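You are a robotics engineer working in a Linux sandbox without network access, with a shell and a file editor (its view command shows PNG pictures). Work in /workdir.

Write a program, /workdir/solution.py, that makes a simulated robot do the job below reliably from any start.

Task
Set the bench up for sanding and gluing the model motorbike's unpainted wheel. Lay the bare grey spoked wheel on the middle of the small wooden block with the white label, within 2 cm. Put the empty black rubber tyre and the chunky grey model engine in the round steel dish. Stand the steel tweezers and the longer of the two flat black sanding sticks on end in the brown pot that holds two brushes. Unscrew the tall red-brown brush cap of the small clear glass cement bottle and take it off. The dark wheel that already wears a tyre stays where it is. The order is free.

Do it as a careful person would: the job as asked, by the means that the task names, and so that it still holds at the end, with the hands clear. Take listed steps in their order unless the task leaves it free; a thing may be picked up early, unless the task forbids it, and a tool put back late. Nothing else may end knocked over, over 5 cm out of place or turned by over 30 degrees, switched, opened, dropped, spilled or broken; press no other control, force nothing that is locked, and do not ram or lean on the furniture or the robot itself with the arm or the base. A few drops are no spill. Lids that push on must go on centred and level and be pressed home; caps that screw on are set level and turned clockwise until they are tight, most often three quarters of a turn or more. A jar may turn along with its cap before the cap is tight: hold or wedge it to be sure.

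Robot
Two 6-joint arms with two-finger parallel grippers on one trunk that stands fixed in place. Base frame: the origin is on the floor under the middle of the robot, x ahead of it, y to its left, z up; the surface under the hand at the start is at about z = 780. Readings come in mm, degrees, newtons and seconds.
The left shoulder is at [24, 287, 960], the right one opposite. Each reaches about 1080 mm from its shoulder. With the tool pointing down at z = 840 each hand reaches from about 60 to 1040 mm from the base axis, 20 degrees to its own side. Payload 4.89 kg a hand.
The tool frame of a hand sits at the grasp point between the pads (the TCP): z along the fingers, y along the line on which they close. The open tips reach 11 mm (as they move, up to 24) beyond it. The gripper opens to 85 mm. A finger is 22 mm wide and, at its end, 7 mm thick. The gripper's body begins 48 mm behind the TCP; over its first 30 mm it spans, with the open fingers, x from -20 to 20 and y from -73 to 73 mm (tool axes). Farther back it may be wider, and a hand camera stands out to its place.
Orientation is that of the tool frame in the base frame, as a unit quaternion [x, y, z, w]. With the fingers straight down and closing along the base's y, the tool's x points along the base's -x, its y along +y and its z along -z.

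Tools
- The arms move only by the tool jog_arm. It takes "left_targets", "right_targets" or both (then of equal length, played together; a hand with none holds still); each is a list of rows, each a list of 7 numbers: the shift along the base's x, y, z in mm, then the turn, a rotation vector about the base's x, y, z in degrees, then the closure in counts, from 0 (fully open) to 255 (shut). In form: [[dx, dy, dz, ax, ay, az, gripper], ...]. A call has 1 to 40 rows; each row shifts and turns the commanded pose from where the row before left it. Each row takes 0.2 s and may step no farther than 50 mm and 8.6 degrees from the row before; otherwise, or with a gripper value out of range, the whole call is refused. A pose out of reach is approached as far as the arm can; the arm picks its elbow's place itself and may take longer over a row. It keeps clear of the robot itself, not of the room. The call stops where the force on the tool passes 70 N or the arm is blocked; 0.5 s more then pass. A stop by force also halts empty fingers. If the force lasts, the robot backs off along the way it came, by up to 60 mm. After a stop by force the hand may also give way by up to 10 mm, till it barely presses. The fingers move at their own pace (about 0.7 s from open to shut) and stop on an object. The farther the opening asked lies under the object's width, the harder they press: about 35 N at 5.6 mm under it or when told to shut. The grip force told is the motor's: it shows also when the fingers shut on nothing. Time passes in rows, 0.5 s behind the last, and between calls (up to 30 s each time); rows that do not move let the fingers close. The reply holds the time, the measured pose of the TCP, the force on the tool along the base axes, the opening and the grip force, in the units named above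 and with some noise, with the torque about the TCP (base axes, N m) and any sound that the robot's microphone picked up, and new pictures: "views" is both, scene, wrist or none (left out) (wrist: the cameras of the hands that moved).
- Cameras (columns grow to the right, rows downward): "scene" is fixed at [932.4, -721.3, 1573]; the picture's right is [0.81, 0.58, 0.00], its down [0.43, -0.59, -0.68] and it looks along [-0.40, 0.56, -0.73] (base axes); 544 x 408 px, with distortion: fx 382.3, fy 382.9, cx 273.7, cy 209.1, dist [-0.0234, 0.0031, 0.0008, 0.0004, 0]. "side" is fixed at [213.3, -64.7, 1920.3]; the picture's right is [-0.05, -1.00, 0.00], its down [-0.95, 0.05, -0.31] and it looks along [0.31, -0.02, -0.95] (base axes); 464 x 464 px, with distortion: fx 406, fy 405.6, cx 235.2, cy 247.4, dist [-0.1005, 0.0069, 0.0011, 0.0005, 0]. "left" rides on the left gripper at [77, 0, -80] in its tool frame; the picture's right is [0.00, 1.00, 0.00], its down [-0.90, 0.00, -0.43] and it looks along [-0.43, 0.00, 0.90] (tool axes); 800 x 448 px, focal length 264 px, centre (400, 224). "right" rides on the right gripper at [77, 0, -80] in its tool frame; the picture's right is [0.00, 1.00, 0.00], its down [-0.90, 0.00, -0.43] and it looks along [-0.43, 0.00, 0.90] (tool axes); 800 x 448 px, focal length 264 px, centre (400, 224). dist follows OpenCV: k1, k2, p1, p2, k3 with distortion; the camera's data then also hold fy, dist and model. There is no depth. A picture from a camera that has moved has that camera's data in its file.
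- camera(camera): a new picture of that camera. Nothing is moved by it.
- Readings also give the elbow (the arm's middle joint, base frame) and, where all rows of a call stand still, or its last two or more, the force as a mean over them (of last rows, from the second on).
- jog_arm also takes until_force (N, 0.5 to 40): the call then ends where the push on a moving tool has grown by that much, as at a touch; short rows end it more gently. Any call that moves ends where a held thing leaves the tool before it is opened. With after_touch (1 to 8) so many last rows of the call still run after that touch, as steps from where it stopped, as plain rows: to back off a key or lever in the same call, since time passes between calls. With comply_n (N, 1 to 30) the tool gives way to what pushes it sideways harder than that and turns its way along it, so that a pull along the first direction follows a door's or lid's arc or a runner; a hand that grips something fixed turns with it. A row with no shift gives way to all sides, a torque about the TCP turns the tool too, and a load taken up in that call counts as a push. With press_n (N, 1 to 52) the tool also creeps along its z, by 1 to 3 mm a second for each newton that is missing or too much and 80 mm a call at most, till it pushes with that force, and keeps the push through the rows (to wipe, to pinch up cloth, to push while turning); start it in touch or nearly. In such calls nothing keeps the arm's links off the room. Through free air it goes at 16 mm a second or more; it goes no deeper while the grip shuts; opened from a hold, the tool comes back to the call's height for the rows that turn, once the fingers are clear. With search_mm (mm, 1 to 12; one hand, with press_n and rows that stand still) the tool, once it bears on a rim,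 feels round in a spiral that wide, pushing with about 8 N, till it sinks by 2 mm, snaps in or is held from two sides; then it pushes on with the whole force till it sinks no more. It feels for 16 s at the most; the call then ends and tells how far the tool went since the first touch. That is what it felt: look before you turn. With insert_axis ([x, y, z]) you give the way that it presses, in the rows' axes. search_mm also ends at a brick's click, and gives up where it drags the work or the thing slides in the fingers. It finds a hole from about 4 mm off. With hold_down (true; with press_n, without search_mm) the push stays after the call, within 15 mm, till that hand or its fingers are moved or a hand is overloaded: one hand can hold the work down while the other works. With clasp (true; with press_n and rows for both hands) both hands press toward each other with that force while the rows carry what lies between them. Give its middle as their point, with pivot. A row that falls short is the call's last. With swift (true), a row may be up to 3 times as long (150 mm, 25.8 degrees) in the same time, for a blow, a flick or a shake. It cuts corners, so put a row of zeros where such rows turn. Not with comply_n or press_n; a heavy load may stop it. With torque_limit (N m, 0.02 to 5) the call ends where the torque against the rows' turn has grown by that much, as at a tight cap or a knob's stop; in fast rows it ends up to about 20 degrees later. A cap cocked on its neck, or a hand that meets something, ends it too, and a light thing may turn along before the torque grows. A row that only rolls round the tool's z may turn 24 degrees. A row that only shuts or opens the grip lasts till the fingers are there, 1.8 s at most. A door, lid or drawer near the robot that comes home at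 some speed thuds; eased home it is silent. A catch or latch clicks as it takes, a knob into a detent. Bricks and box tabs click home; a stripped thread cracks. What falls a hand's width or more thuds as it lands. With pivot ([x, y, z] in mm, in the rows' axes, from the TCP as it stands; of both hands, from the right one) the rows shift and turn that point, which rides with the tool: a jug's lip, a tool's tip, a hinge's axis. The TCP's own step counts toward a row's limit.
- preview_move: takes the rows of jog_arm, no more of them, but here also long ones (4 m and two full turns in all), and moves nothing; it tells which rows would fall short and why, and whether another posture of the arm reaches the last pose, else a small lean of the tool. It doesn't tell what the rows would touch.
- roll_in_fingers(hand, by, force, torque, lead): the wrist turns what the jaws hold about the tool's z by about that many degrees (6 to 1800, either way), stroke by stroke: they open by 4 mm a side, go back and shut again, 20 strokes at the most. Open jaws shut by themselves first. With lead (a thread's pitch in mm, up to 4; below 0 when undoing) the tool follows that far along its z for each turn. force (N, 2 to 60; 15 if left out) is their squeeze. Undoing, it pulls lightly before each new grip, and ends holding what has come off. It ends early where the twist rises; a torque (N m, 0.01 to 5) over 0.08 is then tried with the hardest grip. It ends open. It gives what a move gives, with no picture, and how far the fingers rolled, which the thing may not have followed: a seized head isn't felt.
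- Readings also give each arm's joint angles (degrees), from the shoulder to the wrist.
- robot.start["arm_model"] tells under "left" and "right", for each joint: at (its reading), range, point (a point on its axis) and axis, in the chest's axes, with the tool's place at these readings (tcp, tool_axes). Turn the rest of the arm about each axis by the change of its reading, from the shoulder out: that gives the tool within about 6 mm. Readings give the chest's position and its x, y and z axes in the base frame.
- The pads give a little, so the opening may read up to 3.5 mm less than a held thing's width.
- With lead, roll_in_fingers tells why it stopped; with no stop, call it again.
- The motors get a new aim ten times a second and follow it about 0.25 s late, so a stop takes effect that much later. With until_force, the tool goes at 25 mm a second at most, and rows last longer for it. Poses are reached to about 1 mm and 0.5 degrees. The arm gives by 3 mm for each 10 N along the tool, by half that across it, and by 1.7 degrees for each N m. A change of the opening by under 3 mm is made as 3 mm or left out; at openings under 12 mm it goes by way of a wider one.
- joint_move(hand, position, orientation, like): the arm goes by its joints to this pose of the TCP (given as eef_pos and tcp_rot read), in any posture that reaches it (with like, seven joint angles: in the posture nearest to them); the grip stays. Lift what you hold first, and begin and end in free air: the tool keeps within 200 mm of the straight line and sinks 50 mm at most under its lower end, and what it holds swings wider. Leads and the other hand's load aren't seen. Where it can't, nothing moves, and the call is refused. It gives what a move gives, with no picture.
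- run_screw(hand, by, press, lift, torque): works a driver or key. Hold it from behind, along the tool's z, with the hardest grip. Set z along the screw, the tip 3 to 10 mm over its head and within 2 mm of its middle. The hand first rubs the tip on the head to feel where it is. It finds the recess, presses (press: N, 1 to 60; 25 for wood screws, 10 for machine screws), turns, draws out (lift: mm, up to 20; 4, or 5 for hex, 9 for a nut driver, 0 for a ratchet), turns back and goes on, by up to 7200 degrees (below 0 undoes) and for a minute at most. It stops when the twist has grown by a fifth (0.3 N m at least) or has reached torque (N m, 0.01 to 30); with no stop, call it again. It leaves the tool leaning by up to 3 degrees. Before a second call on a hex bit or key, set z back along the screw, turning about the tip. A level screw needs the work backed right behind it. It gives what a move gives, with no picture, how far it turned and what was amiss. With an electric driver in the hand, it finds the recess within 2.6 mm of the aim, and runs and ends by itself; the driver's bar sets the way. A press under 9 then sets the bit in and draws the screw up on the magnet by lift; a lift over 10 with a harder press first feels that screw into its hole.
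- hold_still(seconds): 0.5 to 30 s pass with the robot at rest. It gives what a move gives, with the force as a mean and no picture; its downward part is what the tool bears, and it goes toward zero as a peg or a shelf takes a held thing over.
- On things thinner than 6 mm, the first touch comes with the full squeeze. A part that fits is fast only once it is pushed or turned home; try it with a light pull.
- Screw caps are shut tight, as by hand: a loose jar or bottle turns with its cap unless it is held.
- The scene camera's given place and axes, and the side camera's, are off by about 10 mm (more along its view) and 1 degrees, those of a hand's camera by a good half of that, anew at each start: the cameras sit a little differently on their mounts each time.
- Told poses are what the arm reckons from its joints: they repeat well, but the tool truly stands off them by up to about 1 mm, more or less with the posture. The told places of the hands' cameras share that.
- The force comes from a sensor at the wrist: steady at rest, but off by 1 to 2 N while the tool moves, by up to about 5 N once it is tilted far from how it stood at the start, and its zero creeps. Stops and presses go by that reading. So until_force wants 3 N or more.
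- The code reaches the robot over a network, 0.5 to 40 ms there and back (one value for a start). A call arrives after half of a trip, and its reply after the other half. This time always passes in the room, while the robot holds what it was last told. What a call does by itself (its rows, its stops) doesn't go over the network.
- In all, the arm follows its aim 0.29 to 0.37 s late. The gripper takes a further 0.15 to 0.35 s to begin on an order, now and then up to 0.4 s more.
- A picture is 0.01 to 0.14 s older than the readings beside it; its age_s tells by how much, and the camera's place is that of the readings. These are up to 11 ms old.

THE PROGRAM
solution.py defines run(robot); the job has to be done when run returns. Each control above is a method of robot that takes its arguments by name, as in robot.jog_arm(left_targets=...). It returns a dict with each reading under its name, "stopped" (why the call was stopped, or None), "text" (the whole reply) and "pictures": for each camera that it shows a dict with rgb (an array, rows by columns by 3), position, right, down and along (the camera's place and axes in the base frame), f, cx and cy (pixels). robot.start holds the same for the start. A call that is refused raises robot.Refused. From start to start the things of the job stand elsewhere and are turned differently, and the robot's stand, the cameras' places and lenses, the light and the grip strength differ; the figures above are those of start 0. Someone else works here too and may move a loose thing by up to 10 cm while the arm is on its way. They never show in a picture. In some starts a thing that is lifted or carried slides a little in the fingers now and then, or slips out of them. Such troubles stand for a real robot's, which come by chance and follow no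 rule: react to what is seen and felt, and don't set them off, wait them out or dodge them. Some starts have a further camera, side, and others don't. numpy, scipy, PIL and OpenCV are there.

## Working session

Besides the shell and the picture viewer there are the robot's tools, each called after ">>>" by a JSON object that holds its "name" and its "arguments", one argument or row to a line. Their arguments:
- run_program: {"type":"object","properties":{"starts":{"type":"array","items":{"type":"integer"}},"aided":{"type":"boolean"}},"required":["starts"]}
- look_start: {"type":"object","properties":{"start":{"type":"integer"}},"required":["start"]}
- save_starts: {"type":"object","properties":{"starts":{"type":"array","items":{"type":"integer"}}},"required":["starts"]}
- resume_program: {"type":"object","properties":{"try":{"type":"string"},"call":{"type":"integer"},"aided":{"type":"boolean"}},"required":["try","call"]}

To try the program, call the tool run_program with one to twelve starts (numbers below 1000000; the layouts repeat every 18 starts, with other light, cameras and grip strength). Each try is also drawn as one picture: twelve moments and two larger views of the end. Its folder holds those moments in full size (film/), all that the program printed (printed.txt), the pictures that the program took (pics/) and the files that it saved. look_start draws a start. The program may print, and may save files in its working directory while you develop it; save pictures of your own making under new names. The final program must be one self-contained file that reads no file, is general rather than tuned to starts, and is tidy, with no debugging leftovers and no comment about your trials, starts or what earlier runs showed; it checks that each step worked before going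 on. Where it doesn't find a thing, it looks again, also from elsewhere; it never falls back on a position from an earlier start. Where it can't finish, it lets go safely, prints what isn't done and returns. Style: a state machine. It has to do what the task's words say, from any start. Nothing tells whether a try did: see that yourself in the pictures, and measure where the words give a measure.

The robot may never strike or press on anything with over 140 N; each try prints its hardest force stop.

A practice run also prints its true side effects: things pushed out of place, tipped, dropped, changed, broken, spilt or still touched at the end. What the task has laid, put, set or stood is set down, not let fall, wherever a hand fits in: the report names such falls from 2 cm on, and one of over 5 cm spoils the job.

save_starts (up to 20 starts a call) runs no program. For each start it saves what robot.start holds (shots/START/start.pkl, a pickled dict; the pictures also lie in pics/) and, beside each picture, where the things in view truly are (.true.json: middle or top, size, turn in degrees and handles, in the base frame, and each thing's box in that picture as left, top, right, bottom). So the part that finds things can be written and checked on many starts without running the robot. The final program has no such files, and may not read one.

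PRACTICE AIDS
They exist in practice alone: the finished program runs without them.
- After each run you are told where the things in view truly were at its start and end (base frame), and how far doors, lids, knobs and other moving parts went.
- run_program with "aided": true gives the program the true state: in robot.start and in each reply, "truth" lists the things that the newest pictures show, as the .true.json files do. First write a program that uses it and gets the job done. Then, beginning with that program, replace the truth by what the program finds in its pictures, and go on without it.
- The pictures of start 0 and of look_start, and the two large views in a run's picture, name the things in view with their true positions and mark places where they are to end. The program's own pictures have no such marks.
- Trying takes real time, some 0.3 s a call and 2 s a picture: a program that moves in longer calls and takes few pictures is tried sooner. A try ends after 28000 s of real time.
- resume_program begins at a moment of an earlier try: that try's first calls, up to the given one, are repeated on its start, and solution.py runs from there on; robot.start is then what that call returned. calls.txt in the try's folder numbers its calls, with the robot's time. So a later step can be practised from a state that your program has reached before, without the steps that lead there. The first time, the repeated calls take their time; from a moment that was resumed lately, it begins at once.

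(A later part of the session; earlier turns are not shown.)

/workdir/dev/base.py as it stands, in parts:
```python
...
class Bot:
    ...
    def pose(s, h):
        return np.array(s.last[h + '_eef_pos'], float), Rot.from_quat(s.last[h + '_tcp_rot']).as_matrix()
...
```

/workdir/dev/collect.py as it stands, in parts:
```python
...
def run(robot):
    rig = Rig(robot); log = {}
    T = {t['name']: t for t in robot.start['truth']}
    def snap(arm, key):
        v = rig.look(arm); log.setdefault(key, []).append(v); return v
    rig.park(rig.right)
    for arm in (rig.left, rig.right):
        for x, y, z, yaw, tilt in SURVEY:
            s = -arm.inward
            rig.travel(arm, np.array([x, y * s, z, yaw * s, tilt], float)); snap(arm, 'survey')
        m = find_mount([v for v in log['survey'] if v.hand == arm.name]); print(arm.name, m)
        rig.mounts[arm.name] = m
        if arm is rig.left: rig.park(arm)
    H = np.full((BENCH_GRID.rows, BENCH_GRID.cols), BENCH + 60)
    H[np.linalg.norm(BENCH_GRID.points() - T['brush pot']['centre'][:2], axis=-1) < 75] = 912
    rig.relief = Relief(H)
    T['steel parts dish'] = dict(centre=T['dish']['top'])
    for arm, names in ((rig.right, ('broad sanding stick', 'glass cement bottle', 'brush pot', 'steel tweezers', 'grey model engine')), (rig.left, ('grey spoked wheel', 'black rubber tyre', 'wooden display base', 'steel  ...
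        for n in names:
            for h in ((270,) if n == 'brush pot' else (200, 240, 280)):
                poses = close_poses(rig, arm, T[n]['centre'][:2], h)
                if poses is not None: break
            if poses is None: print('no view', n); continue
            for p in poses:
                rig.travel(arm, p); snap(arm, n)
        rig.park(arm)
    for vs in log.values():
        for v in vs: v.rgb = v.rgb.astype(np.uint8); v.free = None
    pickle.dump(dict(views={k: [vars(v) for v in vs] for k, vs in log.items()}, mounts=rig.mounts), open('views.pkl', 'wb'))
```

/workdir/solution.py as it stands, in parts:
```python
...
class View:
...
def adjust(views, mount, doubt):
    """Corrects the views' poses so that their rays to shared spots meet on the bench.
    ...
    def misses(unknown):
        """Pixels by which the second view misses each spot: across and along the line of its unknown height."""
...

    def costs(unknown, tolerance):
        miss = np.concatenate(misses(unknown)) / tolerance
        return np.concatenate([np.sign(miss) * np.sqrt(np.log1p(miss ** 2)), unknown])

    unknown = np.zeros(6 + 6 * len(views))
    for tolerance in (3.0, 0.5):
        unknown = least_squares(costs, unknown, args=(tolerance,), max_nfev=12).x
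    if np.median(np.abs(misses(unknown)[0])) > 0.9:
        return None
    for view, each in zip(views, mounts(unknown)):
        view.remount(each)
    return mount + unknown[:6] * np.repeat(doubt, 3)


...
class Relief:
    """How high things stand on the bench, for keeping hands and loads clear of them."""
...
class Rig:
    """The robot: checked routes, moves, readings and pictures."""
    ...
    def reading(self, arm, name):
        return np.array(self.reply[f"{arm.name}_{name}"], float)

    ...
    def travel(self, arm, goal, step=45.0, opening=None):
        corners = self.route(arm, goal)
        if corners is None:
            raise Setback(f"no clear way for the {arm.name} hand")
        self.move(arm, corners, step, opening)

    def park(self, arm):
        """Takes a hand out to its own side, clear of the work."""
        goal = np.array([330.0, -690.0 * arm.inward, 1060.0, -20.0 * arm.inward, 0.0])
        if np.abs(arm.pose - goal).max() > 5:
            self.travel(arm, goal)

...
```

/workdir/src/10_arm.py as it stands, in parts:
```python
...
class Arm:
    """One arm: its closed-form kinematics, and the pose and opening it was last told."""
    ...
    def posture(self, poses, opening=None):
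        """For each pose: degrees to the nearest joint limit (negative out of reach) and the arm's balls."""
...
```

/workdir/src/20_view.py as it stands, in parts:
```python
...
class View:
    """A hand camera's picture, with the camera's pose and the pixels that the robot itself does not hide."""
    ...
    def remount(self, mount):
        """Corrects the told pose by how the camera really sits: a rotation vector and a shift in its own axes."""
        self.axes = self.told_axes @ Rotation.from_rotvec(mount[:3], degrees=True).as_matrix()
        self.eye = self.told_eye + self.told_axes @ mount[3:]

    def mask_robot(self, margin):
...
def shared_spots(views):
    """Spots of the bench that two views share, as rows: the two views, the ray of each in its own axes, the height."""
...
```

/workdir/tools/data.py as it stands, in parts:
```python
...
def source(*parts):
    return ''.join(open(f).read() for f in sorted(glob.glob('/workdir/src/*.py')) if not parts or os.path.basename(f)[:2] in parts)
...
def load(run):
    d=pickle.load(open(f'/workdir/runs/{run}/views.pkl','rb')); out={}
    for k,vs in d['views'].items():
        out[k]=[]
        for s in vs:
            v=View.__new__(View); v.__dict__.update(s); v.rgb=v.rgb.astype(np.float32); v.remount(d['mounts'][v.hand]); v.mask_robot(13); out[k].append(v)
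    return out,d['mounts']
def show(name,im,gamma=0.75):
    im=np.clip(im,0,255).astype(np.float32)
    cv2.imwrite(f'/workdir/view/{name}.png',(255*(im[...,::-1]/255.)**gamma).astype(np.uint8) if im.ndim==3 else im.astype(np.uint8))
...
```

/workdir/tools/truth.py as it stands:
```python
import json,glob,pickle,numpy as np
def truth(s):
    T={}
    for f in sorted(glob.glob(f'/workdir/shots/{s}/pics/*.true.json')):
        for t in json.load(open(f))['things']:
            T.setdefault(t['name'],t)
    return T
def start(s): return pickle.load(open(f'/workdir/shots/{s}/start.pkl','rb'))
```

```bash
cd /workdir && python3 - <<'EOF'
s=open('dev/collect.py').read()
s=s.replace("m = find_mount([v for v in log['survey'] if v.hand == arm.name]); print(arm.name, m)","m = adjust([v for v in log['survey'] if v.hand == arm.name], np.zeros(6), (1, 6)); print(arm.name, m)")
s=s.replace("        if arm is rig.left: rig.park(arm)\n","""        if arm is rig.left:
            for p in ((560, 170, 1080, 50, 60), (480, 380, 1080, 25, 60)):
                try: rig.travel(arm, np.array(p, float)); snap(arm, 'lamp')
                except Setback as e: print(p, e)
            rig.park(arm)
""")
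s=s.replace("    rig.relief = Relief(H)\n","    rig.relief = Relief(H); rig.lamp = np.array(T['glass cement bottle']['centre']) * [1, 1, 0] + [-89, 606, 1173]\n")
s=s.replace("open('views.pkl', 'wb'))","open('views.pkl', 'wb'))\n    pickle.dump((rig.mounts, [(v.eye, v.axes) for v in log['survey']]), open('cal.pkl', 'wb'))")
open('dev/collect.py','w').write(s)
EOF
cat src/*.py dev/collect.py > solution.py
```

```text
(no output)
```

>>> {"name": "run_program", "arguments": {
  "starts": [0,2,4,5,7,16],
  "aided": true
}}

```text
start 0: the program ran to its end; ended at 151 s after 106 calls; force stops 0; side effects: none; picture: runs/011_start0/film.png
truly, at the start (base frame, mm): grey spoked wheel middle [750.0, 96.0, 791.0], turned -97.0 degrees; wooden display base middle [403.0, 269.0, 789.0], turned 118.0 degrees; black rubber tyre middle [887.0, 172.0, 790.0]; dish top [504.0, 10.0, 794.0], turned -150.0 degrees; grey model engine middle [880.0, -68.0, 796.0], turned 93.0 degrees; steel tweezers middle [646.0, 59.0, 785.0], turned 85.0 degrees; brush pot middle [369.0, -353.0, 822.0], turned 3.0 degrees; broad sanding stick middle [902.0, -250.0, 785.0], turned -154.0 degrees; glass cement bottle middle [929.0, -138.0, 806.0], turned -94.0 degrees; green paint brush middle [385.0, -341.0, 848.0], turned 94.0 degrees; steel parts dish middle [504.0, 10.0, 801.0], turned -150.0 degrees; white paint brush middle [386.0, -363.0, 848.0], turned 93.0 degrees; tweezer leg middle [652.0, 51.0, 785.0], turned to -0.0 degrees (shut 0.0, open 6.0); timer dial middle [675.0, -335.0, 828.0], turned to 0.0 degrees (shut 0.0, open 355.0); kitchen timer middle [675.0, -335.0, 797.0], turned -90.0 degrees; black computer mouse middle [730.0, -219.0, 801.0], turned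 -87.0 degrees
truly, at the end (base frame, mm): grey spoked wheel middle [750.0, 96.0, 791.0], turned -97.0 degrees; wooden display base middle [403.0, 269.0, 789.0], turned 118.0 degrees; black rubber tyre middle [887.0, 172.0, 790.0]; dish top [504.0, 10.0, 794.0], turned -150.0 degrees; grey model engine middle [880.0, -68.0, 796.0], turned 93.0 degrees; steel tweezers middle [646.0, 59.0, 785.0], turned 85.0 degrees; brush pot middle [369.0, -353.0, 822.0], turned 3.0 degrees; broad sanding stick middle [902.0, -250.0, 785.0], turned -154.0 degrees; glass cement bottle middle [929.0, -138.0, 806.0], turned -94.0 degrees; white paint brush middle [386.0, -363.0, 848.0], turned 93.0 degrees; green paint brush middle [385.0, -341.0, 848.0], turned 94.0 degrees; wooden stirrer middle [657.0, 605.0, 781.0], turned -88.0 degrees
truly, parts that move: tweezer leg turns from 0 (shut) to 6 (open) degrees: -0 at the start, -0 to -0 on the way, -0 at the end; timer dial turns from 0 (shut) to 355 (open) degrees: 0 at the start, 0 to 0 on the way, 0 at the end; lamp head turns from -25 (shut) to 45 (open) degrees: 0 at the start, 0 to 0 on the way, 0 at the end; left mouse button turns from 0 (shut) to 2 (open) degrees: -0 at the start, -0 to -0 on the way, -0 at the end; right mouse button turns from 0 (shut) to 2 (open) degrees: -0 at the start, -0 to -0 on the way, -0 at the end; scroll wheel turns from 0 (shut) to 360 (open) degrees: 0 at the start, 0 to 0 on the way, 0 at the end; nipper handle turns from 0 (shut) to 18 (open) degrees: -0 at the start, -0 to -0 on the way, -0 at the end; turntable switch turns from 0 (shut) to 24 (open) degrees: -0 at the start, -0 to -0 on the way, -0 at the end
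left [ 0.19512833 -0.77704338  0.18110919  4.211963   -1.26721415 -3.99656406]
(560, 170, 1080, 50, 60) the left hand was stopped: the arm fell short
(480, 380, 1080, 25, 60) the left hand was stopped: the arm fell short
right [-0.11246573  0.2309829   0.22331982  1.05847694 -8.96166988  8.20770173]

start 2: the program ran to its end; ended at 144 s after 107 calls; force stops 0; side effects: none; picture: runs/011_start2/film.png
truly, at the start (base frame, mm): grey spoked wheel middle [830.0, 176.0, 791.0], turned -75.0 degrees; wooden display base middle [490.0, 409.0, 789.0], turned 140.0 degrees; black rubber tyre middle [836.0, 322.0, 790.0]; dish top [362.0, 248.0, 794.0], turned 100.0 degrees; grey model engine middle [586.0, 164.0, 793.0], turned 94.0 degrees; steel tweezers middle [775.0, 103.0, 788.0], turned -176.0 degrees; brush pot middle [406.0, -198.0, 822.0], turned -4.0 degrees; broad sanding stick middle [852.0, -100.0, 785.0], turned -154.0 degrees; glass cement bottle middle [879.0, 12.0, 806.0], turned -94.0 degrees; lamp head middle [790.0, 618.0, 1173.0], turned to 0.0 degrees (shut -25.0, open 45.0); green paint brush middle [423.0, -188.0, 848.0], turned 86.0 degrees; white paint brush middle [422.0, -210.0, 848.0], turned 85.0 degrees; timer dial middle [625.0, -185.0, 828.0], turned to 0.0 degrees (shut 0.0, open 355.0); narrow sprue middle [748.0, 407.0, 787.0], turned -90.0 degrees; kitchen timer middle [625.0, -185.0, 797.0], turned -90.0 degrees; right mouse button middle [706.0, -85.0, 810.0], turned to -0.0 degrees (shut 0.0, open 2.0)
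truly, at the end (base frame, mm): grey spoked wheel middle [830.0, 176.0, 791.0], turned -75.0 degrees; wooden display base middle [490.0, 409.0, 789.0], turned 140.0 degrees; black rubber tyre middle [836.0, 322.0, 790.0]; dish top [362.0, 248.0, 794.0], turned 100.0 degrees; grey model engine middle [586.0, 164.0, 793.0], turned 94.0 degrees; steel tweezers middle [775.0, 103.0, 788.0], turned -176.0 degrees; brush pot middle [406.0, -198.0, 822.0], turned -4.0 degrees; broad sanding stick middle [852.0, -100.0, 785.0], turned -154.0 degrees; glass cement bottle middle [879.0, 12.0, 806.0], turned -94.0 degrees
truly, parts that move: lamp head turns from -25 (shut) to 45 (open) degrees: 0 at the start, 0 to 0 on the way, 0 at the end; timer dial turns from 0 (shut) to 355 (open) degrees: 0 at the start, 0 to 0 on the way, 0 at the end; right mouse button turns from 0 (shut) to 2 (open) degrees: -0 at the start, -0 to -0 on the way, -0 at the end; left mouse button turns from 0 (shut) to 2 (open) degrees: -0 at the start, -0 to -0 on the way, -0 at the end; tweezer leg turns from 0 (shut) to 6 (open) degrees: -0 at the start, -0 to -0 on the way, -0 at the end; scroll wheel turns from 0 (shut) to 360 (open) degrees: 0 at the start, 0 to 0 on the way, 0 at the end; nipper handle turns from 0 (shut) to 18 (open) degrees: -0 at the start, -0 to -0 on the way, -0 at the end; turntable switch turns from 0 (shut) to 24 (open) degrees: -0 at the start, -0 to -0 on the way, -0 at the end
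left [ 0.65635071 -0.1724062   0.34199564  2.04507763  3.92396313 -0.90882611]
(560, 170, 1080, 50, 60) the left hand was stopped: the arm fell short
right None

start 4: the program ran to its end; ended at 141 s after 107 calls; force stops 0; side effects: none; picture: runs/011_start4/film.png
truly, at the start (base frame, mm): grey spoked wheel middle [657.0, 36.0, 791.0], turned 126.0 degrees; wooden display base middle [292.0, 312.0, 789.0], turned -166.0 degrees; black rubber tyre middle [786.0, 272.0, 790.0]; dish top [329.0, 46.0, 794.0], turned 32.0 degrees; grey model engine middle [768.0, 176.0, 796.0], turned 175.0 degrees; steel tweezers middle [616.0, 169.0, 788.0], turned 178.0 degrees; brush pot middle [310.0, -110.0, 822.0], turned -82.0 degrees; broad sanding stick middle [802.0, -150.0, 785.0], turned -154.0 degrees; glass cement bottle middle [829.0, -38.0, 806.0], turned -94.0 degrees; timer dial middle [575.0, -235.0, 828.0], turned to 0.0 degrees (shut 0.0, open 355.0); right mouse button middle [656.0, -135.0, 810.0], turned to -0.0 degrees (shut 0.0, open 2.0); left mouse button middle [653.0, -100.0, 810.0], turned to -0.0 degrees (shut 0.0, open 2.0); black computer mouse middle [630.0, -119.0, 801.0], turned -87.0 degrees; kitchen timer middle [575.0, -235.0, 797.0], turned -90.0 degrees; green paint brush middle [323.0, -125.0, 848.0], turned 8.0 degrees; lamp head middle [740.0, 568.0, 1173.0], turned to 0.0 degrees (shut -25.0, open 45.0)
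truly, at the end (base frame, mm): grey spoked wheel middle [657.0, 36.0, 791.0], turned 126.0 degrees; wooden display base middle [292.0, 312.0, 789.0], turned -166.0 degrees; black rubber tyre middle [786.0, 272.0, 790.0]; dish top [329.0, 46.0, 794.0], turned 32.0 degrees; grey model engine middle [768.0, 176.0, 796.0], turned 175.0 degrees; steel tweezers middle [616.0, 169.0, 788.0], turned 178.0 degrees; brush pot middle [310.0, -110.0, 822.0], turned -82.0 degrees; broad sanding stick middle [802.0, -150.0, 785.0], turned -154.0 degrees; glass cement bottle middle [829.0, -38.0, 806.0], turned -94.0 degrees; wooden stirrer middle [557.0, 705.0, 781.0], turned -88.0 degrees; yellow paint brush middle [592.0, 691.0, 782.0], turned -96.0 degrees; blue paint brush middle [631.0, 715.0, 783.0], turned -85.0 degrees; pencil middle [600.0, -475.0, 784.0], turned -2.0 degrees; red paint brush middle [666.0, 705.0, 782.0], turned -92.0 degrees; magnifying glass middle [650.0, -600.0, 789.0], turned -20.0 degrees; lamp head middle [740.0, 568.0, 1173.0], turned to 0.0 degrees (shut -25.0, open 45.0)
truly, parts that move: timer dial turns from 0 (shut) to 355 (open) degrees: 0 at the start, 0 to 0 on the way, 0 at the end; right mouse button turns from 0 (shut) to 2 (open) degrees: -0 at the start, -0 to -0 on the way, -0 at the end; left mouse button turns from 0 (shut) to 2 (open) degrees: -0 at the start, -0 to -0 on the way, -0 at the end; lamp head turns from -25 (shut) to 45 (open) degrees: 0 at the start, 0 to 0 on the way, 0 at the end; tweezer leg turns from 0 (shut) to 6 (open) degrees: -0 at the start, -0 to -0 on the way, -0 at the end; scroll wheel turns from 0 (shut) to 360 (open) degrees: 0 at the start, 0 to 0 on the way, 0 at the end; nipper handle turns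 from 0 (shut) to 18 (open) degrees: -0 at the start, -0 to -0 on the way, -0 at the end; turntable switch turns from 0 (shut) to 24 (open) degrees: -0 at the start, -0 to -0 on the way, -0 at the end
left [ -0.20885032  -0.81406481   0.26955459  -1.24495168   1.0634036
 -14.8435618 ]
(560, 170, 1080, 50, 60) the left hand was stopped: the arm fell short
right [-0.3502038  -0.00725771 -0.02128937  3.0218912   1.07569554  6.58114171]

start 5: the program ran to its end; ended at 144 s after 107 calls; force stops 0; side effects: none; picture: runs/011_start5/film.png
truly, at the start (base frame, mm): grey spoked wheel middle [780.0, 76.0, 791.0], turned -75.0 degrees; wooden display base middle [471.0, 448.0, 789.0], turned 155.0 degrees; black rubber tyre middle [786.0, 222.0, 790.0]; dish top [351.0, 37.0, 794.0], turned -102.0 degrees; grey model engine middle [671.0, 135.0, 796.0], turned -133.0 degrees; steel tweezers middle [726.0, -12.0, 788.0], turned -155.0 degrees; brush pot middle [408.0, -106.0, 822.0], turned -104.0 degrees; broad sanding stick middle [802.0, -200.0, 785.0], turned -154.0 degrees; glass cement bottle middle [829.0, -88.0, 806.0], turned -94.0 degrees; green paint brush middle [414.0, -125.0, 848.0], turned -14.0 degrees; white paint brush middle [393.0, -119.0, 848.0], turned -15.0 degrees; timer dial middle [575.0, -285.0, 828.0], turned to 0.0 degrees (shut 0.0, open 355.0); left mouse button middle [653.0, -150.0, 810.0], turned to -0.0 degrees (shut 0.0, open 2.0); right mouse button middle [656.0, -185.0, 810.0], turned to -0.0 degrees (shut 0.0, open 2.0); instruction sheet middle [657.0, 75.0, 783.0], its own corners [[502.0, 168.0, 780.0], [517.0, -39.0, 780.0], [811.0, -18.0, 783.0], [796.0, 189.0, 784.0]], 100% lying open; lamp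 head middle [740.0, 518.0, 1173.0], turned to 0.0 degrees (shut -25.0, open 45.0)
truly, at the end (base frame, mm): grey spoked wheel middle [780.0, 76.0, 791.0], turned -75.0 degrees; wooden display base middle [471.0, 448.0, 789.0], turned 155.0 degrees; black rubber tyre middle [786.0, 222.0, 790.0]; dish top [351.0, 37.0, 794.0], turned -102.0 degrees; grey model engine middle [671.0, 135.0, 796.0], turned -133.0 degrees; steel tweezers middle [726.0, -12.0, 788.0], turned -155.0 degrees; brush pot middle [408.0, -106.0, 822.0], turned -104.0 degrees; broad sanding stick middle [802.0, -200.0, 785.0], turned -154.0 degrees; glass cement bottle middle [829.0, -88.0, 806.0], turned -94.0 degrees; wooden stirrer middle [557.0, 655.0, 781.0], turned -88.0 degrees; yellow paint brush middle [592.0, 641.0, 782.0], turned -96.0 degrees; blue paint brush middle [631.0, 665.0, 783.0], turned -85.0 degrees; pencil middle [600.0, -525.0, 784.0], turned -2.0 degrees; red paint brush middle [666.0, 655.0, 782.0], turned -92.0 degrees; magnifying glass middle [650.0, -650.0, 789.0], turned -20.0 degrees
truly, parts that move: timer dial turns from 0 (shut) to 355 (open) degrees: 0 at the start, 0 to 0 on the way, 0 at the end; left mouse button turns from 0 (shut) to 2 (open) degrees: -0 at the start, -0 to -0 on the way, -0 at the end; right mouse button turns from 0 (shut) to 2 (open) degrees: -0 at the start, -0 to -0 on the way, -0 at the end; lamp head turns from -25 (shut) to 45 (open) degrees: 0 at the start, 0 to 0 on the way, 0 at the end; tweezer leg turns from 0 (shut) to 6 (open) degrees: -0 at the start, -0 to -0 on the way, -0 at the end; scroll wheel turns from 0 (shut) to 360 (open) degrees: 0 at the start, 0 to 0 on the way, 0 at the end; nipper handle turns from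 0 (shut) to 18 (open) degrees: -0 at the start, -0 to -0 on the way, -0 at the end; turntable switch turns from 0 (shut) to 24 (open) degrees: -0 at the start, -0 to -0 on the way, -0 at the end
left [ 0.55918581 -0.17600446 -0.44693799 -2.86483963  0.6035169   3.39816687]
(560, 170, 1080, 50, 60) the left hand was stopped: the arm fell short
right [ -0.02467088  -0.30813297   0.18165166   1.4196221   -3.73697695
 -14.34852041]

start 7: the program ran to its end; ended at 146 s after 107 calls; force stops 0; side effects: none; picture: runs/011_start7/film.png
truly, at the start (base frame, mm): grey spoked wheel middle [730.0, 26.0, 791.0], turned -75.0 degrees; wooden display base middle [269.0, 194.0, 789.0], turned 47.0 degrees; black rubber tyre middle [736.0, 172.0, 790.0]; dish top [230.0, 8.0, 794.0], turned 90.0 degrees; grey model engine middle [722.0, -71.0, 796.0], turned -89.0 degrees; steel tweezers middle [592.0, 45.0, 788.0], turned 3.0 degrees; brush pot middle [274.0, -380.0, 822.0], turned 43.0 degrees; broad sanding stick middle [752.0, -250.0, 785.0], turned -154.0 degrees; glass cement bottle middle [779.0, -138.0, 806.0], turned -94.0 degrees; timer dial middle [525.0, -335.0, 828.0], turned to 0.0 degrees (shut 0.0, open 355.0); right mouse button middle [606.0, -235.0, 810.0], turned to -0.0 degrees (shut 0.0, open 2.0); scroll wheel middle [612.0, -217.0, 802.0], turned to 0.0 degrees (shut 0.0, open 360.0); left mouse button middle [603.0, -200.0, 810.0], turned to -0.0 degrees (shut 0.0, open 2.0); kitchen timer middle [525.0, -335.0, 797.0], turned -90.0 degrees; black computer mouse middle [580.0, -219.0, 801.0], turned -87.0 degrees; lamp head middle [690.0, 468.0, 1173.0], turned to 0.0 degrees (shut -25.0, open 45.0)
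truly, at the end (base frame, mm): grey spoked wheel middle [730.0, 26.0, 791.0], turned -75.0 degrees; wooden display base middle [269.0, 194.0, 789.0], turned 47.0 degrees; black rubber tyre middle [736.0, 172.0, 790.0]; dish top [230.0, 8.0, 794.0], turned 90.0 degrees; grey model engine middle [722.0, -71.0, 796.0], turned -89.0 degrees; steel tweezers middle [592.0, 45.0, 788.0], turned 3.0 degrees; brush pot middle [274.0, -380.0, 822.0], turned 43.0 degrees; broad sanding stick middle [752.0, -250.0, 785.0], turned -154.0 degrees; glass cement bottle middle [779.0, -138.0, 806.0], turned -94.0 degrees; wooden stirrer middle [507.0, 605.0, 781.0], turned -88.0 degrees; yellow paint brush middle [542.0, 591.0, 782.0], turned -96.0 degrees; pencil middle [550.0, -575.0, 784.0], turned -2.0 degrees; blue paint brush middle [581.0, 615.0, 783.0], turned -85.0 degrees; white paint brush middle [293.0, -377.0, 848.0], turned 133.0 degrees; green paint brush middle [279.0, -361.0, 848.0], turned 133.0 degrees; magnifying glass middle [600.0, -700.0, 789.0], turned -20.0 degrees
truly, parts that move: timer dial turns from 0 (shut) to 355 (open) degrees: 0 at the start, 0 to 0 on the way, 0 at the end; right mouse button turns from 0 (shut) to 2 (open) degrees: -0 at the start, -0 to -0 on the way, -0 at the end; scroll wheel turns from 0 (shut) to 360 (open) degrees: 0 at the start, 0 to 0 on the way, 0 at the end; left mouse button turns from 0 (shut) to 2 (open) degrees: -0 at the start, -0 to -0 on the way, -0 at the end; lamp head turns from -25 (shut) to 45 (open) degrees: 0 at the start, 0 to 0 on the way, 0 at the end; tweezer leg turns from 0 (shut) to 6 (open) degrees: -0 at the start, -0 to -0 on the way, -0 at the end; nipper handle turns from 0 (shut) to 18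 (open) degrees: -0 at the start, -0 to -0 on the way, -0 at the end; turntable switch turns from 0 (shut) to 24 (open) degrees: -0 at the start, -0 to -0 on the way, -0 at the end
left [ 0.01748677 -0.27637563  0.2070188   1.50712954  1.04566088  3.1810336 ]
(560, 170, 1080, 50, 60) the left hand was stopped: the arm fell short
right [  0.23544942   0.28853507  -0.26704552   3.39677178   3.12824677
 -10.23234282]

start 16: the program ran to its end; ended at 139 s after 107 calls; force stops 0; side effects: none; picture: runs/011_start16/film.png
truly, at the start (base frame, mm): grey spoked wheel middle [632.0, 57.0, 791.0], turned 113.0 degrees; wooden display base middle [389.0, 463.0, 789.0], turned -171.0 degrees; black rubber tyre middle [736.0, 272.0, 790.0]; dish top [384.0, 179.0, 794.0], turned 88.0 degrees; grey model engine middle [642.0, 135.0, 796.0], turned -177.0 degrees; steel tweezers middle [661.0, 177.0, 788.0], turned 1.0 degrees; brush pot middle [227.0, -139.0, 822.0], turned 136.0 degrees; broad sanding stick middle [752.0, -150.0, 785.0], turned -154.0 degrees; glass cement bottle middle [779.0, -38.0, 806.0], turned -94.0 degrees; timer dial middle [525.0, -235.0, 828.0], turned to 0.0 degrees (shut 0.0, open 355.0); steel parts dish middle [384.0, 179.0, 801.0], turned 88.0 degrees; lamp head middle [690.0, 568.0, 1173.0], turned to 0.0 degrees (shut -25.0, open 45.0); right mouse button middle [606.0, -135.0, 810.0], turned to -0.0 degrees (shut 0.0, open 2.0); left mouse button middle [603.0, -100.0, 810.0], turned to -0.0 degrees (shut 0.0, open 2.0); narrow sprue middle [648.0, 357.0, 787.0], turned -90.0 degrees; scroll wheel middle [612.0, -117.0, 802.0], turned to 0.0 degrees (shut 0.0, open 360.0)
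truly, at the end (base frame, mm): grey spoked wheel middle [632.0, 57.0, 791.0], turned 113.0 degrees; wooden display base middle [389.0, 463.0, 789.0], turned -171.0 degrees; black rubber tyre middle [736.0, 272.0, 790.0]; dish top [384.0, 179.0, 794.0], turned 88.0 degrees; grey model engine middle [642.0, 135.0, 796.0], turned -177.0 degrees; steel tweezers middle [661.0, 177.0, 788.0], turned 1.0 degrees; brush pot middle [227.0, -139.0, 822.0], turned 136.0 degrees; broad sanding stick middle [752.0, -150.0, 785.0], turned -154.0 degrees; glass cement bottle middle [779.0, -38.0, 806.0], turned -94.0 degrees; wooden stirrer middle [507.0, 705.0, 781.0], turned -88.0 degrees; yellow paint brush middle [542.0, 691.0, 782.0], turned -96.0 degrees; blue paint brush middle [581.0, 715.0, 783.0], turned -85.0 degrees; lamp head middle [690.0, 568.0, 1173.0], turned to 0.0 degrees (shut -25.0, open 45.0); red paint brush middle [616.0, 705.0, 782.0], turned -92.0 degrees; magnifying glass middle [600.0, -600.0, 789.0], turned -20.0 degrees; pencil middle [550.0, -475.0, 784.0], turned -2.0 degrees
truly, parts that move: timer dial turns from 0 (shut) to 355 (open) degrees: 0 at the start, 0 to 0 on the way, 0 at the end; lamp head turns from -25 (shut) to 45 (open) degrees: 0 at the start, 0 to 0 on the way, 0 at the end; right mouse button turns from 0 (shut) to 2 (open) degrees: -0 at the start, -0 to -0 on the way, -0 at the end; left mouse button turns from 0 (shut) to 2 (open) degrees: -0 at the start, -0 to -0 on the way, -0 at the end; scroll wheel turns from 0 (shut) to 360 (open) degrees: 0 at the start, 0 to 0 on the way, 0 at the end; tweezer leg turns from 0 (shut) to 6 (open) degrees: -0 at the start, -0 to -0 on the way, -0 at the end; nipper handle turns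 from 0 (shut) to 18 (open) degrees: -0 at the start, -0 to -0 on the way, -0 at the end; turntable switch turns from 0 (shut) to 24 (open) degrees: -0 at the start, -0 to -0 on the way, -0 at the end
left [ 0.99909835 -0.0956468  -0.21210941 -3.83543446 -1.5767672  -3.11380614]
(560, 170, 1080, 50, 60) the left hand was stopped: the arm fell short
right [-0.01446777  0.05305372 -0.15347132  2.41488498 -2.93571852 -0.58275413]
```

```bash
cd /workdir; du -sh runs; df -h . | tail -1
```

```text
894M	runs
/dev/vda        252G  2.4G   79G   3% /
```

```bash
cd /workdir && cat > /tmp/a.py <<'EOF'
import sys; sys.path.insert(0,'tools')
from data import *
ims=[]
for s in (2,4,5,7,16):
    d=pickle.load(open(f'runs/011_start{s}/views.pkl','rb'))
    v=d['views']['lamp'][0]; ims.append(cv2.resize(v['rgb'],None,fx=.6,fy=.6,interpolation=cv2.INTER_AREA)); print(v['told_eye'].round(), v['told_axes'][:,2].round(2), (v['rgb'].min(2)>245).sum())
ims.append(ims[0]*0)
show('a',np.vstack([np.hstack(ims[:3]),np.hstack(ims[3:])]),1)
S=start(0); A=Arm('left',S); print(A.limits)
for p in ((560, 170, 1080, 50, 60), (480, 380, 1080, 25, 60)):
    sl,c,r=A.posture(np.array(p,float)); print(sl, c[0,-16:-10].round())
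d=pickle.load(open('runs/011_start2/views.pkl','rb'))
sv=[]
for s in d['views']['survey']:
    if s['hand']=='right':
        v=View.__new__(View); v.__dict__.update(s); v.rgb=v.rgb.astype(np.float32); v.remount(np.zeros(6)); v.mask_robot(45); sv.append(v)
rows=shared_spots(sv); print(len(rows), np.unique(rows[:,:2],axis=0,return_counts=True))
show('b',np.vstack([np.hstack([v.rgb*(0.5+0.5*v.free[...,None]) for v in sv[i:i+2]]) for i in (0,2,4)]))
EOF
python3 /tmp/a.py
```

```text
[ 384.  334. 1052.] [ 0.9   0.43 -0.08] 825
[ 383.  336. 1053.] [ 0.9   0.42 -0.08] 0
[ 383.  334. 1052.] [ 0.9   0.42 -0.08] 0
[ 382.  335. 1052.] [ 0.9   0.42 -0.08] 4550
[ 383.  334. 1053.] [ 0.9   0.42 -0.08] 2811
[[-170.  170.]
 [ -95.  112.]
 [   0.    0.]
 [   2.  164.]
 [ -66.  273.]
 [-170.  170.]
 [-175.  175.]]
[15.50449178] [[ 344.   65. 1184.]
 [ 385.   37. 1192.]
 [ 383.  122. 1184.]
 [ 424.  182. 1184.]
 [ 136.  368. 1375.]
 [  59.  254. 1375.]]
[16.96198488] [[ 237.  290. 1116.]
 [ 263.  291. 1159.]
 [ 235.  359. 1116.]
 [ 233.  432. 1116.]
 [ -70.  417. 1365.]
 [ -66.  279. 1365.]]
886 (array([[0., 1.],
       [0., 2.],
       [0., 3.],
       [0., 4.],
       [0., 5.],
       [1., 2.],
       [1., 3.],
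       [1., 4.],
       [2., 3.],
       [2., 4.],
       [2., 5.],
       [2., 6.],
       [3., 4.],
       [3., 5.],
       [3., 6.],
       [4., 5.],
       [4., 6.],
       [5., 6.]]), array([ 41,  27,  33,  43,  23,  34,  19,  28,  71,  62,  37,  17,  62,
        80,  37,  64,  31, 177]))
```

View /workdir/view/a.png

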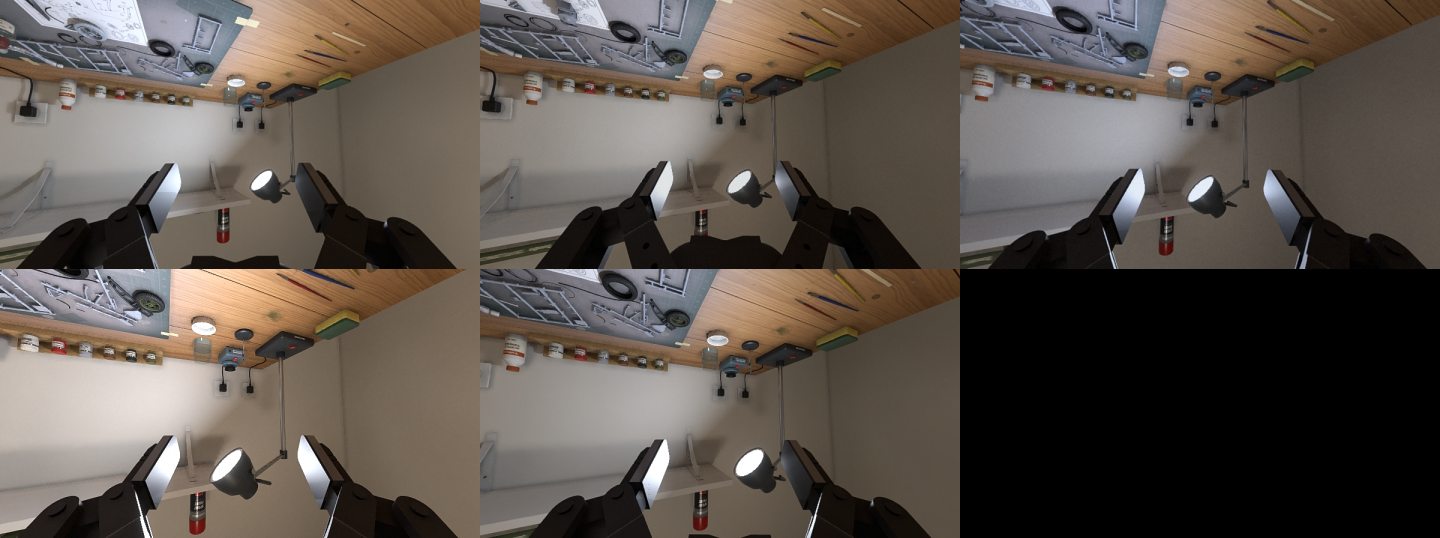

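View /workdir/view/b.png

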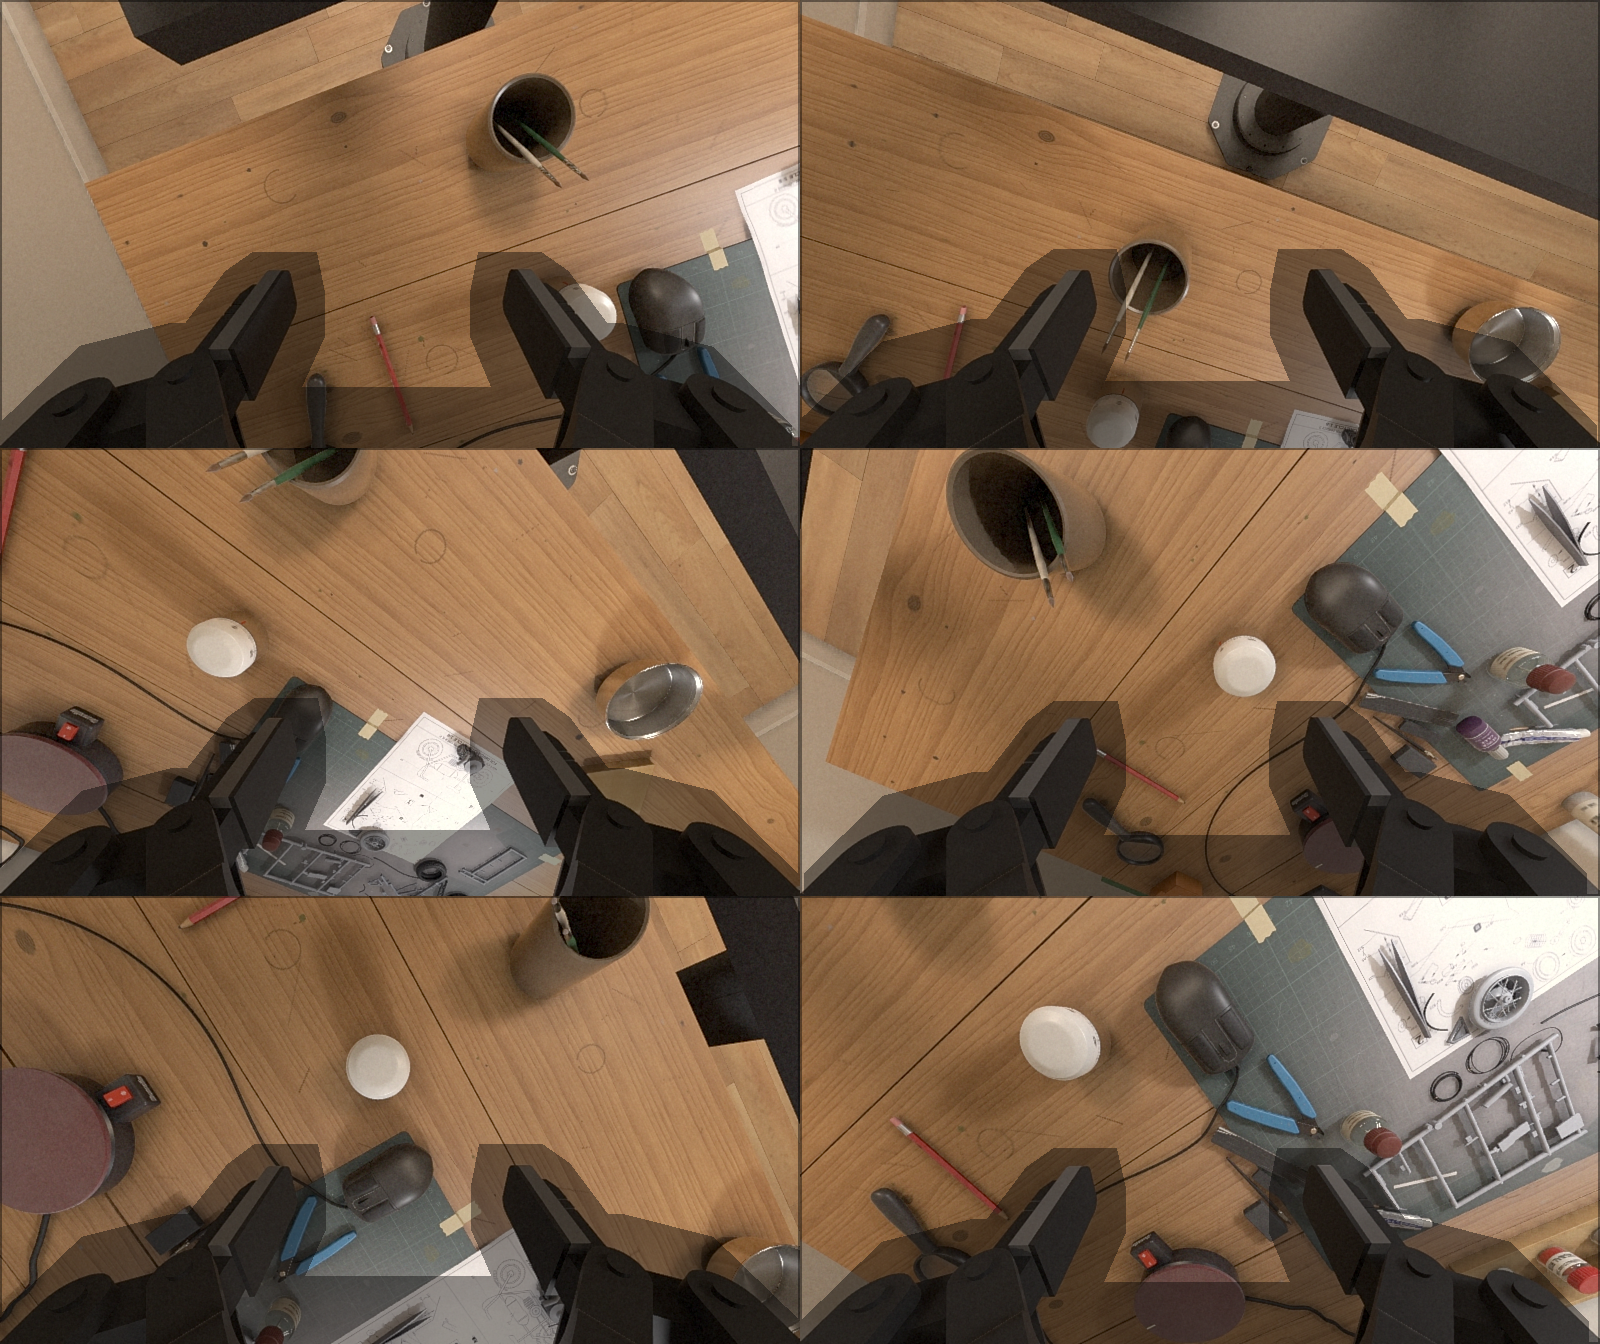

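```bash
cd /workdir && cat > dev/e8.py <<'EOF'

def run(robot):
    rig = Rig(robot); L, R = rig.left, rig.right
    rig.park(R)
    rig.travel(L, np.array([770, 20, 980, -15, 10.]))
    for p in ((560, 170, 1080, 50, 60), (480, 380, 1080, 25, 60), (600, 250, 1070, 35, 60), (560, 400, 1070, 10, 60)):
        try: rig.travel(L, np.array(p, float))
        except Setback as e: print(e, L.pose.round(1)); print([l for l in rig.reply['text'].split('\n') if not l.startswith(('right', 'chest'))])
        print(p, rig.reading(L, 'joint angles'), rig.reading(L, 'eef_pos'))
    rig.travel(R, np.array([770, -150, 980, 15, 10.]))
    t = robot.camera(camera='right')['truth']
    for x in t: print(x['name'], x.get('centre'), x.get('foot_top_z'), x.get('size'))
EOF
cat src/*.py dev/e8.py > solution.py
cat > /tmp/a.py <<'EOF'
import sys; sys.path.insert(0,'tools')
import data
src=data.source().replace("    if np.median(np.abs(misses(unknown)[0])) > 0.9:","    print('med',np.median(np.abs(misses(unknown)[0])),len(rows),(unknown[:6]*np.repeat(doubt,3)).round(2))\n    if np.median(np.abs(misses(unknown)[0])) > 0.9:")
import pickle; exec(src)
for st in (2,4):
  d=pickle.load(open(f'runs/011_start{st}/views.pkl','rb'))
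  for hand in ('left','right'):
    sv=[]
    for s in d['views']['survey']:
        if s['hand']==hand:
            v=View.__new__(View); v.__dict__.update(s); v.rgb=v.rgb.astype(np.float32); v.remount(np.zeros(6)); v.mask_robot(45); sv.append(v)
    print(st,hand,adjust(sv,np.zeros(6),(1,6)))
EOF
python3 /tmp/a.py
```

```text
med 0.34612606200715934 2059 [ 0.66 -0.17  0.34  2.04  3.92 -0.91]
2 left [ 0.65631091 -0.17242411  0.34200407  2.04499164  3.92422171 -0.90917378]
med 0.9569696831815417 886 [-0.38  0.17  0.18 -0.12  4.16  9.08]
2 right None
med 0.36132603069535335 2515 [ -0.21  -0.81   0.27  -1.24   1.06 -14.84]
4 left [ -0.2087835   -0.81409431   0.2694798   -1.24466881   1.06355787
 -14.84354913]
med 0.3927389768368268 862 [-0.35 -0.01 -0.02  3.02  1.08  6.58]
4 right [-0.35017901 -0.00723734 -0.02133394  3.02191111  1.07581577  6.58188626]
```

>>> {"name": "run_program", "arguments": {
  "starts": [0],
  "aided": true
}}

```text
start 0: the program ran to its end; ended at 19 s after 8 calls; force stops 0; side effects: none; picture: runs/012_start0/film.png
truly, at the start (base frame, mm): grey spoked wheel middle [750.0, 96.0, 791.0], turned -97.0 degrees; wooden display base middle [403.0, 269.0, 789.0], turned 118.0 degrees; black rubber tyre middle [887.0, 172.0, 790.0]; dish top [504.0, 10.0, 794.0], turned -150.0 degrees; grey model engine middle [880.0, -68.0, 796.0], turned 93.0 degrees; steel tweezers middle [646.0, 59.0, 785.0], turned 85.0 degrees; brush pot middle [369.0, -353.0, 822.0], turned 3.0 degrees; broad sanding stick middle [902.0, -250.0, 785.0], turned -154.0 degrees; glass cement bottle middle [929.0, -138.0, 806.0], turned -94.0 degrees; green paint brush middle [385.0, -341.0, 848.0], turned 94.0 degrees; steel parts dish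 middle [504.0, 10.0, 801.0], turned -150.0 degrees; white paint brush middle [386.0, -363.0, 848.0], turned 93.0 degrees; tweezer leg middle [652.0, 51.0, 785.0], turned to -0.0 degrees (shut 0.0, open 6.0); timer dial middle [675.0, -335.0, 828.0], turned to 0.0 degrees (shut 0.0, open 355.0); kitchen timer middle [675.0, -335.0, 797.0], turned -90.0 degrees; black computer mouse middle [730.0, -219.0, 801.0], turned -87.0 degrees
truly, at the end (base frame, mm): grey spoked wheel middle [750.0, 96.0, 791.0], turned -97.0 degrees; wooden display base middle [403.0, 269.0, 789.0], turned 118.0 degrees; black rubber tyre middle [887.0, 172.0, 790.0]; dish top [504.0, 10.0, 794.0], turned -150.0 degrees; grey model engine middle [880.0, -68.0, 796.0], turned 93.0 degrees; steel tweezers middle [646.0, 59.0, 785.0], turned 85.0 degrees; brush pot middle [369.0, -353.0, 822.0], turned 3.0 degrees; broad sanding stick middle [902.0, -250.0, 785.0], turned -154.0 degrees; glass cement bottle middle [929.0, -138.0, 806.0], turned -94.0 degrees; left mouse button middle [753.0, -201.0, 810.0], turned to -0.0 degrees (shut 0.0, open 2.0); scroll wheel middle [762.0, -218.0, 802.0], turned to 0.0 degrees (shut 0.0, open 360.0); right mouse button middle [756.0, -235.0, 810.0], turned to -0.0 degrees (shut 0.0, open 2.0); black computer mouse middle [730.0, -219.0, 801.0], turned -87.0 degrees; blue sprue nippers middle [859.0, -181.0, 787.0], turned -90.0 degrees; brown brush cap middle [929.0, -138.0, 817.0], turned -94.0 degrees; nipper handle middle [859.0, -219.0, 787.0], turned to -0.0 degrees (shut 0.0, open 18.0)
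truly, parts that move: tweezer leg turns from 0 (shut) to 6 (open) degrees: -0 at the start, -0 to -0 on the way, -0 at the end; timer dial turns from 0 (shut) to 355 (open) degrees: 0 at the start, 0 to 0 on the way, 0 at the end; lamp head turns from -25 (shut) to 45 (open) degrees: 0 at the start, 0 to 0 on the way, 0 at the end; left mouse button turns from 0 (shut) to 2 (open) degrees: -0 at the start, -0 to -0 on the way, -0 at the end; scroll wheel turns from 0 (shut) to 360 (open) degrees: 0 at the start, 0 to 0 on the way, 0 at the end; right mouse button turns from 0 (shut) to 2 (open) degrees: -0 at the start, -0 to -0 on the way, -0 at the end; nipper handle turns from 0 (shut) to 18 (open) degrees: -0 at the start, -0 to -0 on the way, -0 at the end
the left hand was stopped: the arm fell short [ 572.   160.8 1073.7   46.2   57. ]
['t: 9.0', 'left_eef_pos: [572.0, 160.8, 1073.7]', 'left_tcp_rot: [-0.346, 0.808, 0.185, 0.44]', 'left_wrist_force: [-1.1, 0.4, -1.4]', 'left_torque: [0.09, -0.26, -0.11]', 'left_opening: 85.1', 'left_grip_force: 0.1', 'left_joint angles: [33.4, 13.2, 0.0, 106.7, 135.6, 145.6, 71.5]', 'left_elbow: [137.1, 361.0, 1374.1]', "left hand out of reach, approached as far as the arm can: row 11 (row 11: the arm would meet the robot's body; short by 16.0 mm and 5.0 degrees)", "left joints allow a turn about the tool's z of: [0.0, -100.0]"]
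(560, 170, 1080, 50, 60) [ 33.4  13.2   0.  106.7 135.6 145.6  71.5] [ 572.   160.8 1073.7]
(480, 380, 1080, 25, 60) [ -1.1 -17.7   0.  147.1 187.3 110.7  12.1] [ 480.   379.4 1080.7]
(600, 250, 1070, 35, 60) [ 21.8  11.    0.  119.7 174.2 136.9  37.1] [ 600.1  249.6 1070.3]
(560, 400, 1070, 10, 60) [-15.3  -8.1   0.  143.  195.1  85.9  -3. ] [ 559.6  399.4 1070.7]
grey spoked wheel [750.0, 96.0, 791.0] [783.0, 798.0] [56.0, 56.0, 15.0]
wooden display base [403.0, 269.0, 789.0] [780.0, 797.0] [100.0, 140.0, 18.0]
black rubber tyre [887.0, 172.0, 790.0] None None
dish None None [68.0, 68.0]
grey model engine [880.0, -68.0, 796.0] [783.0, 809.0] [54.0, 40.0, 26.0]
steel tweezers [646.0, 59.0, 785.0] [779.0, 790.0] [105.0, 7.0, 9.0]
brush pot [369.0, -353.0, 822.0] [780.0, 865.0] [80.0, 80.0, 85.0]
broad sanding stick [902.0, -250.0, 785.0] [783.0, 787.0] [135.0, 22.0, 4.0]
glass cement bottle [929.0, -138.0, 806.0] [783.0, 830.0] [42.0, 42.0, 47.0]
left mouse button [753.0, -201.0, 810.0] None None
scroll wheel [762.0, -218.0, 802.0] None None
right mouse button [756.0, -235.0, 810.0] None None
black computer mouse [730.0, -219.0, 801.0] [783.0, 819.0] [66.0, 112.0, 36.0]
blue sprue nippers [859.0, -181.0, 787.0] [783.0, 791.0] [18.0, 121.0, 7.0]
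brown brush cap [929.0, -138.0, 817.0] [793.0, 842.0] [28.0, 28.0, 49.0]
nipper handle [859.0, -219.0, 787.0] None None
```

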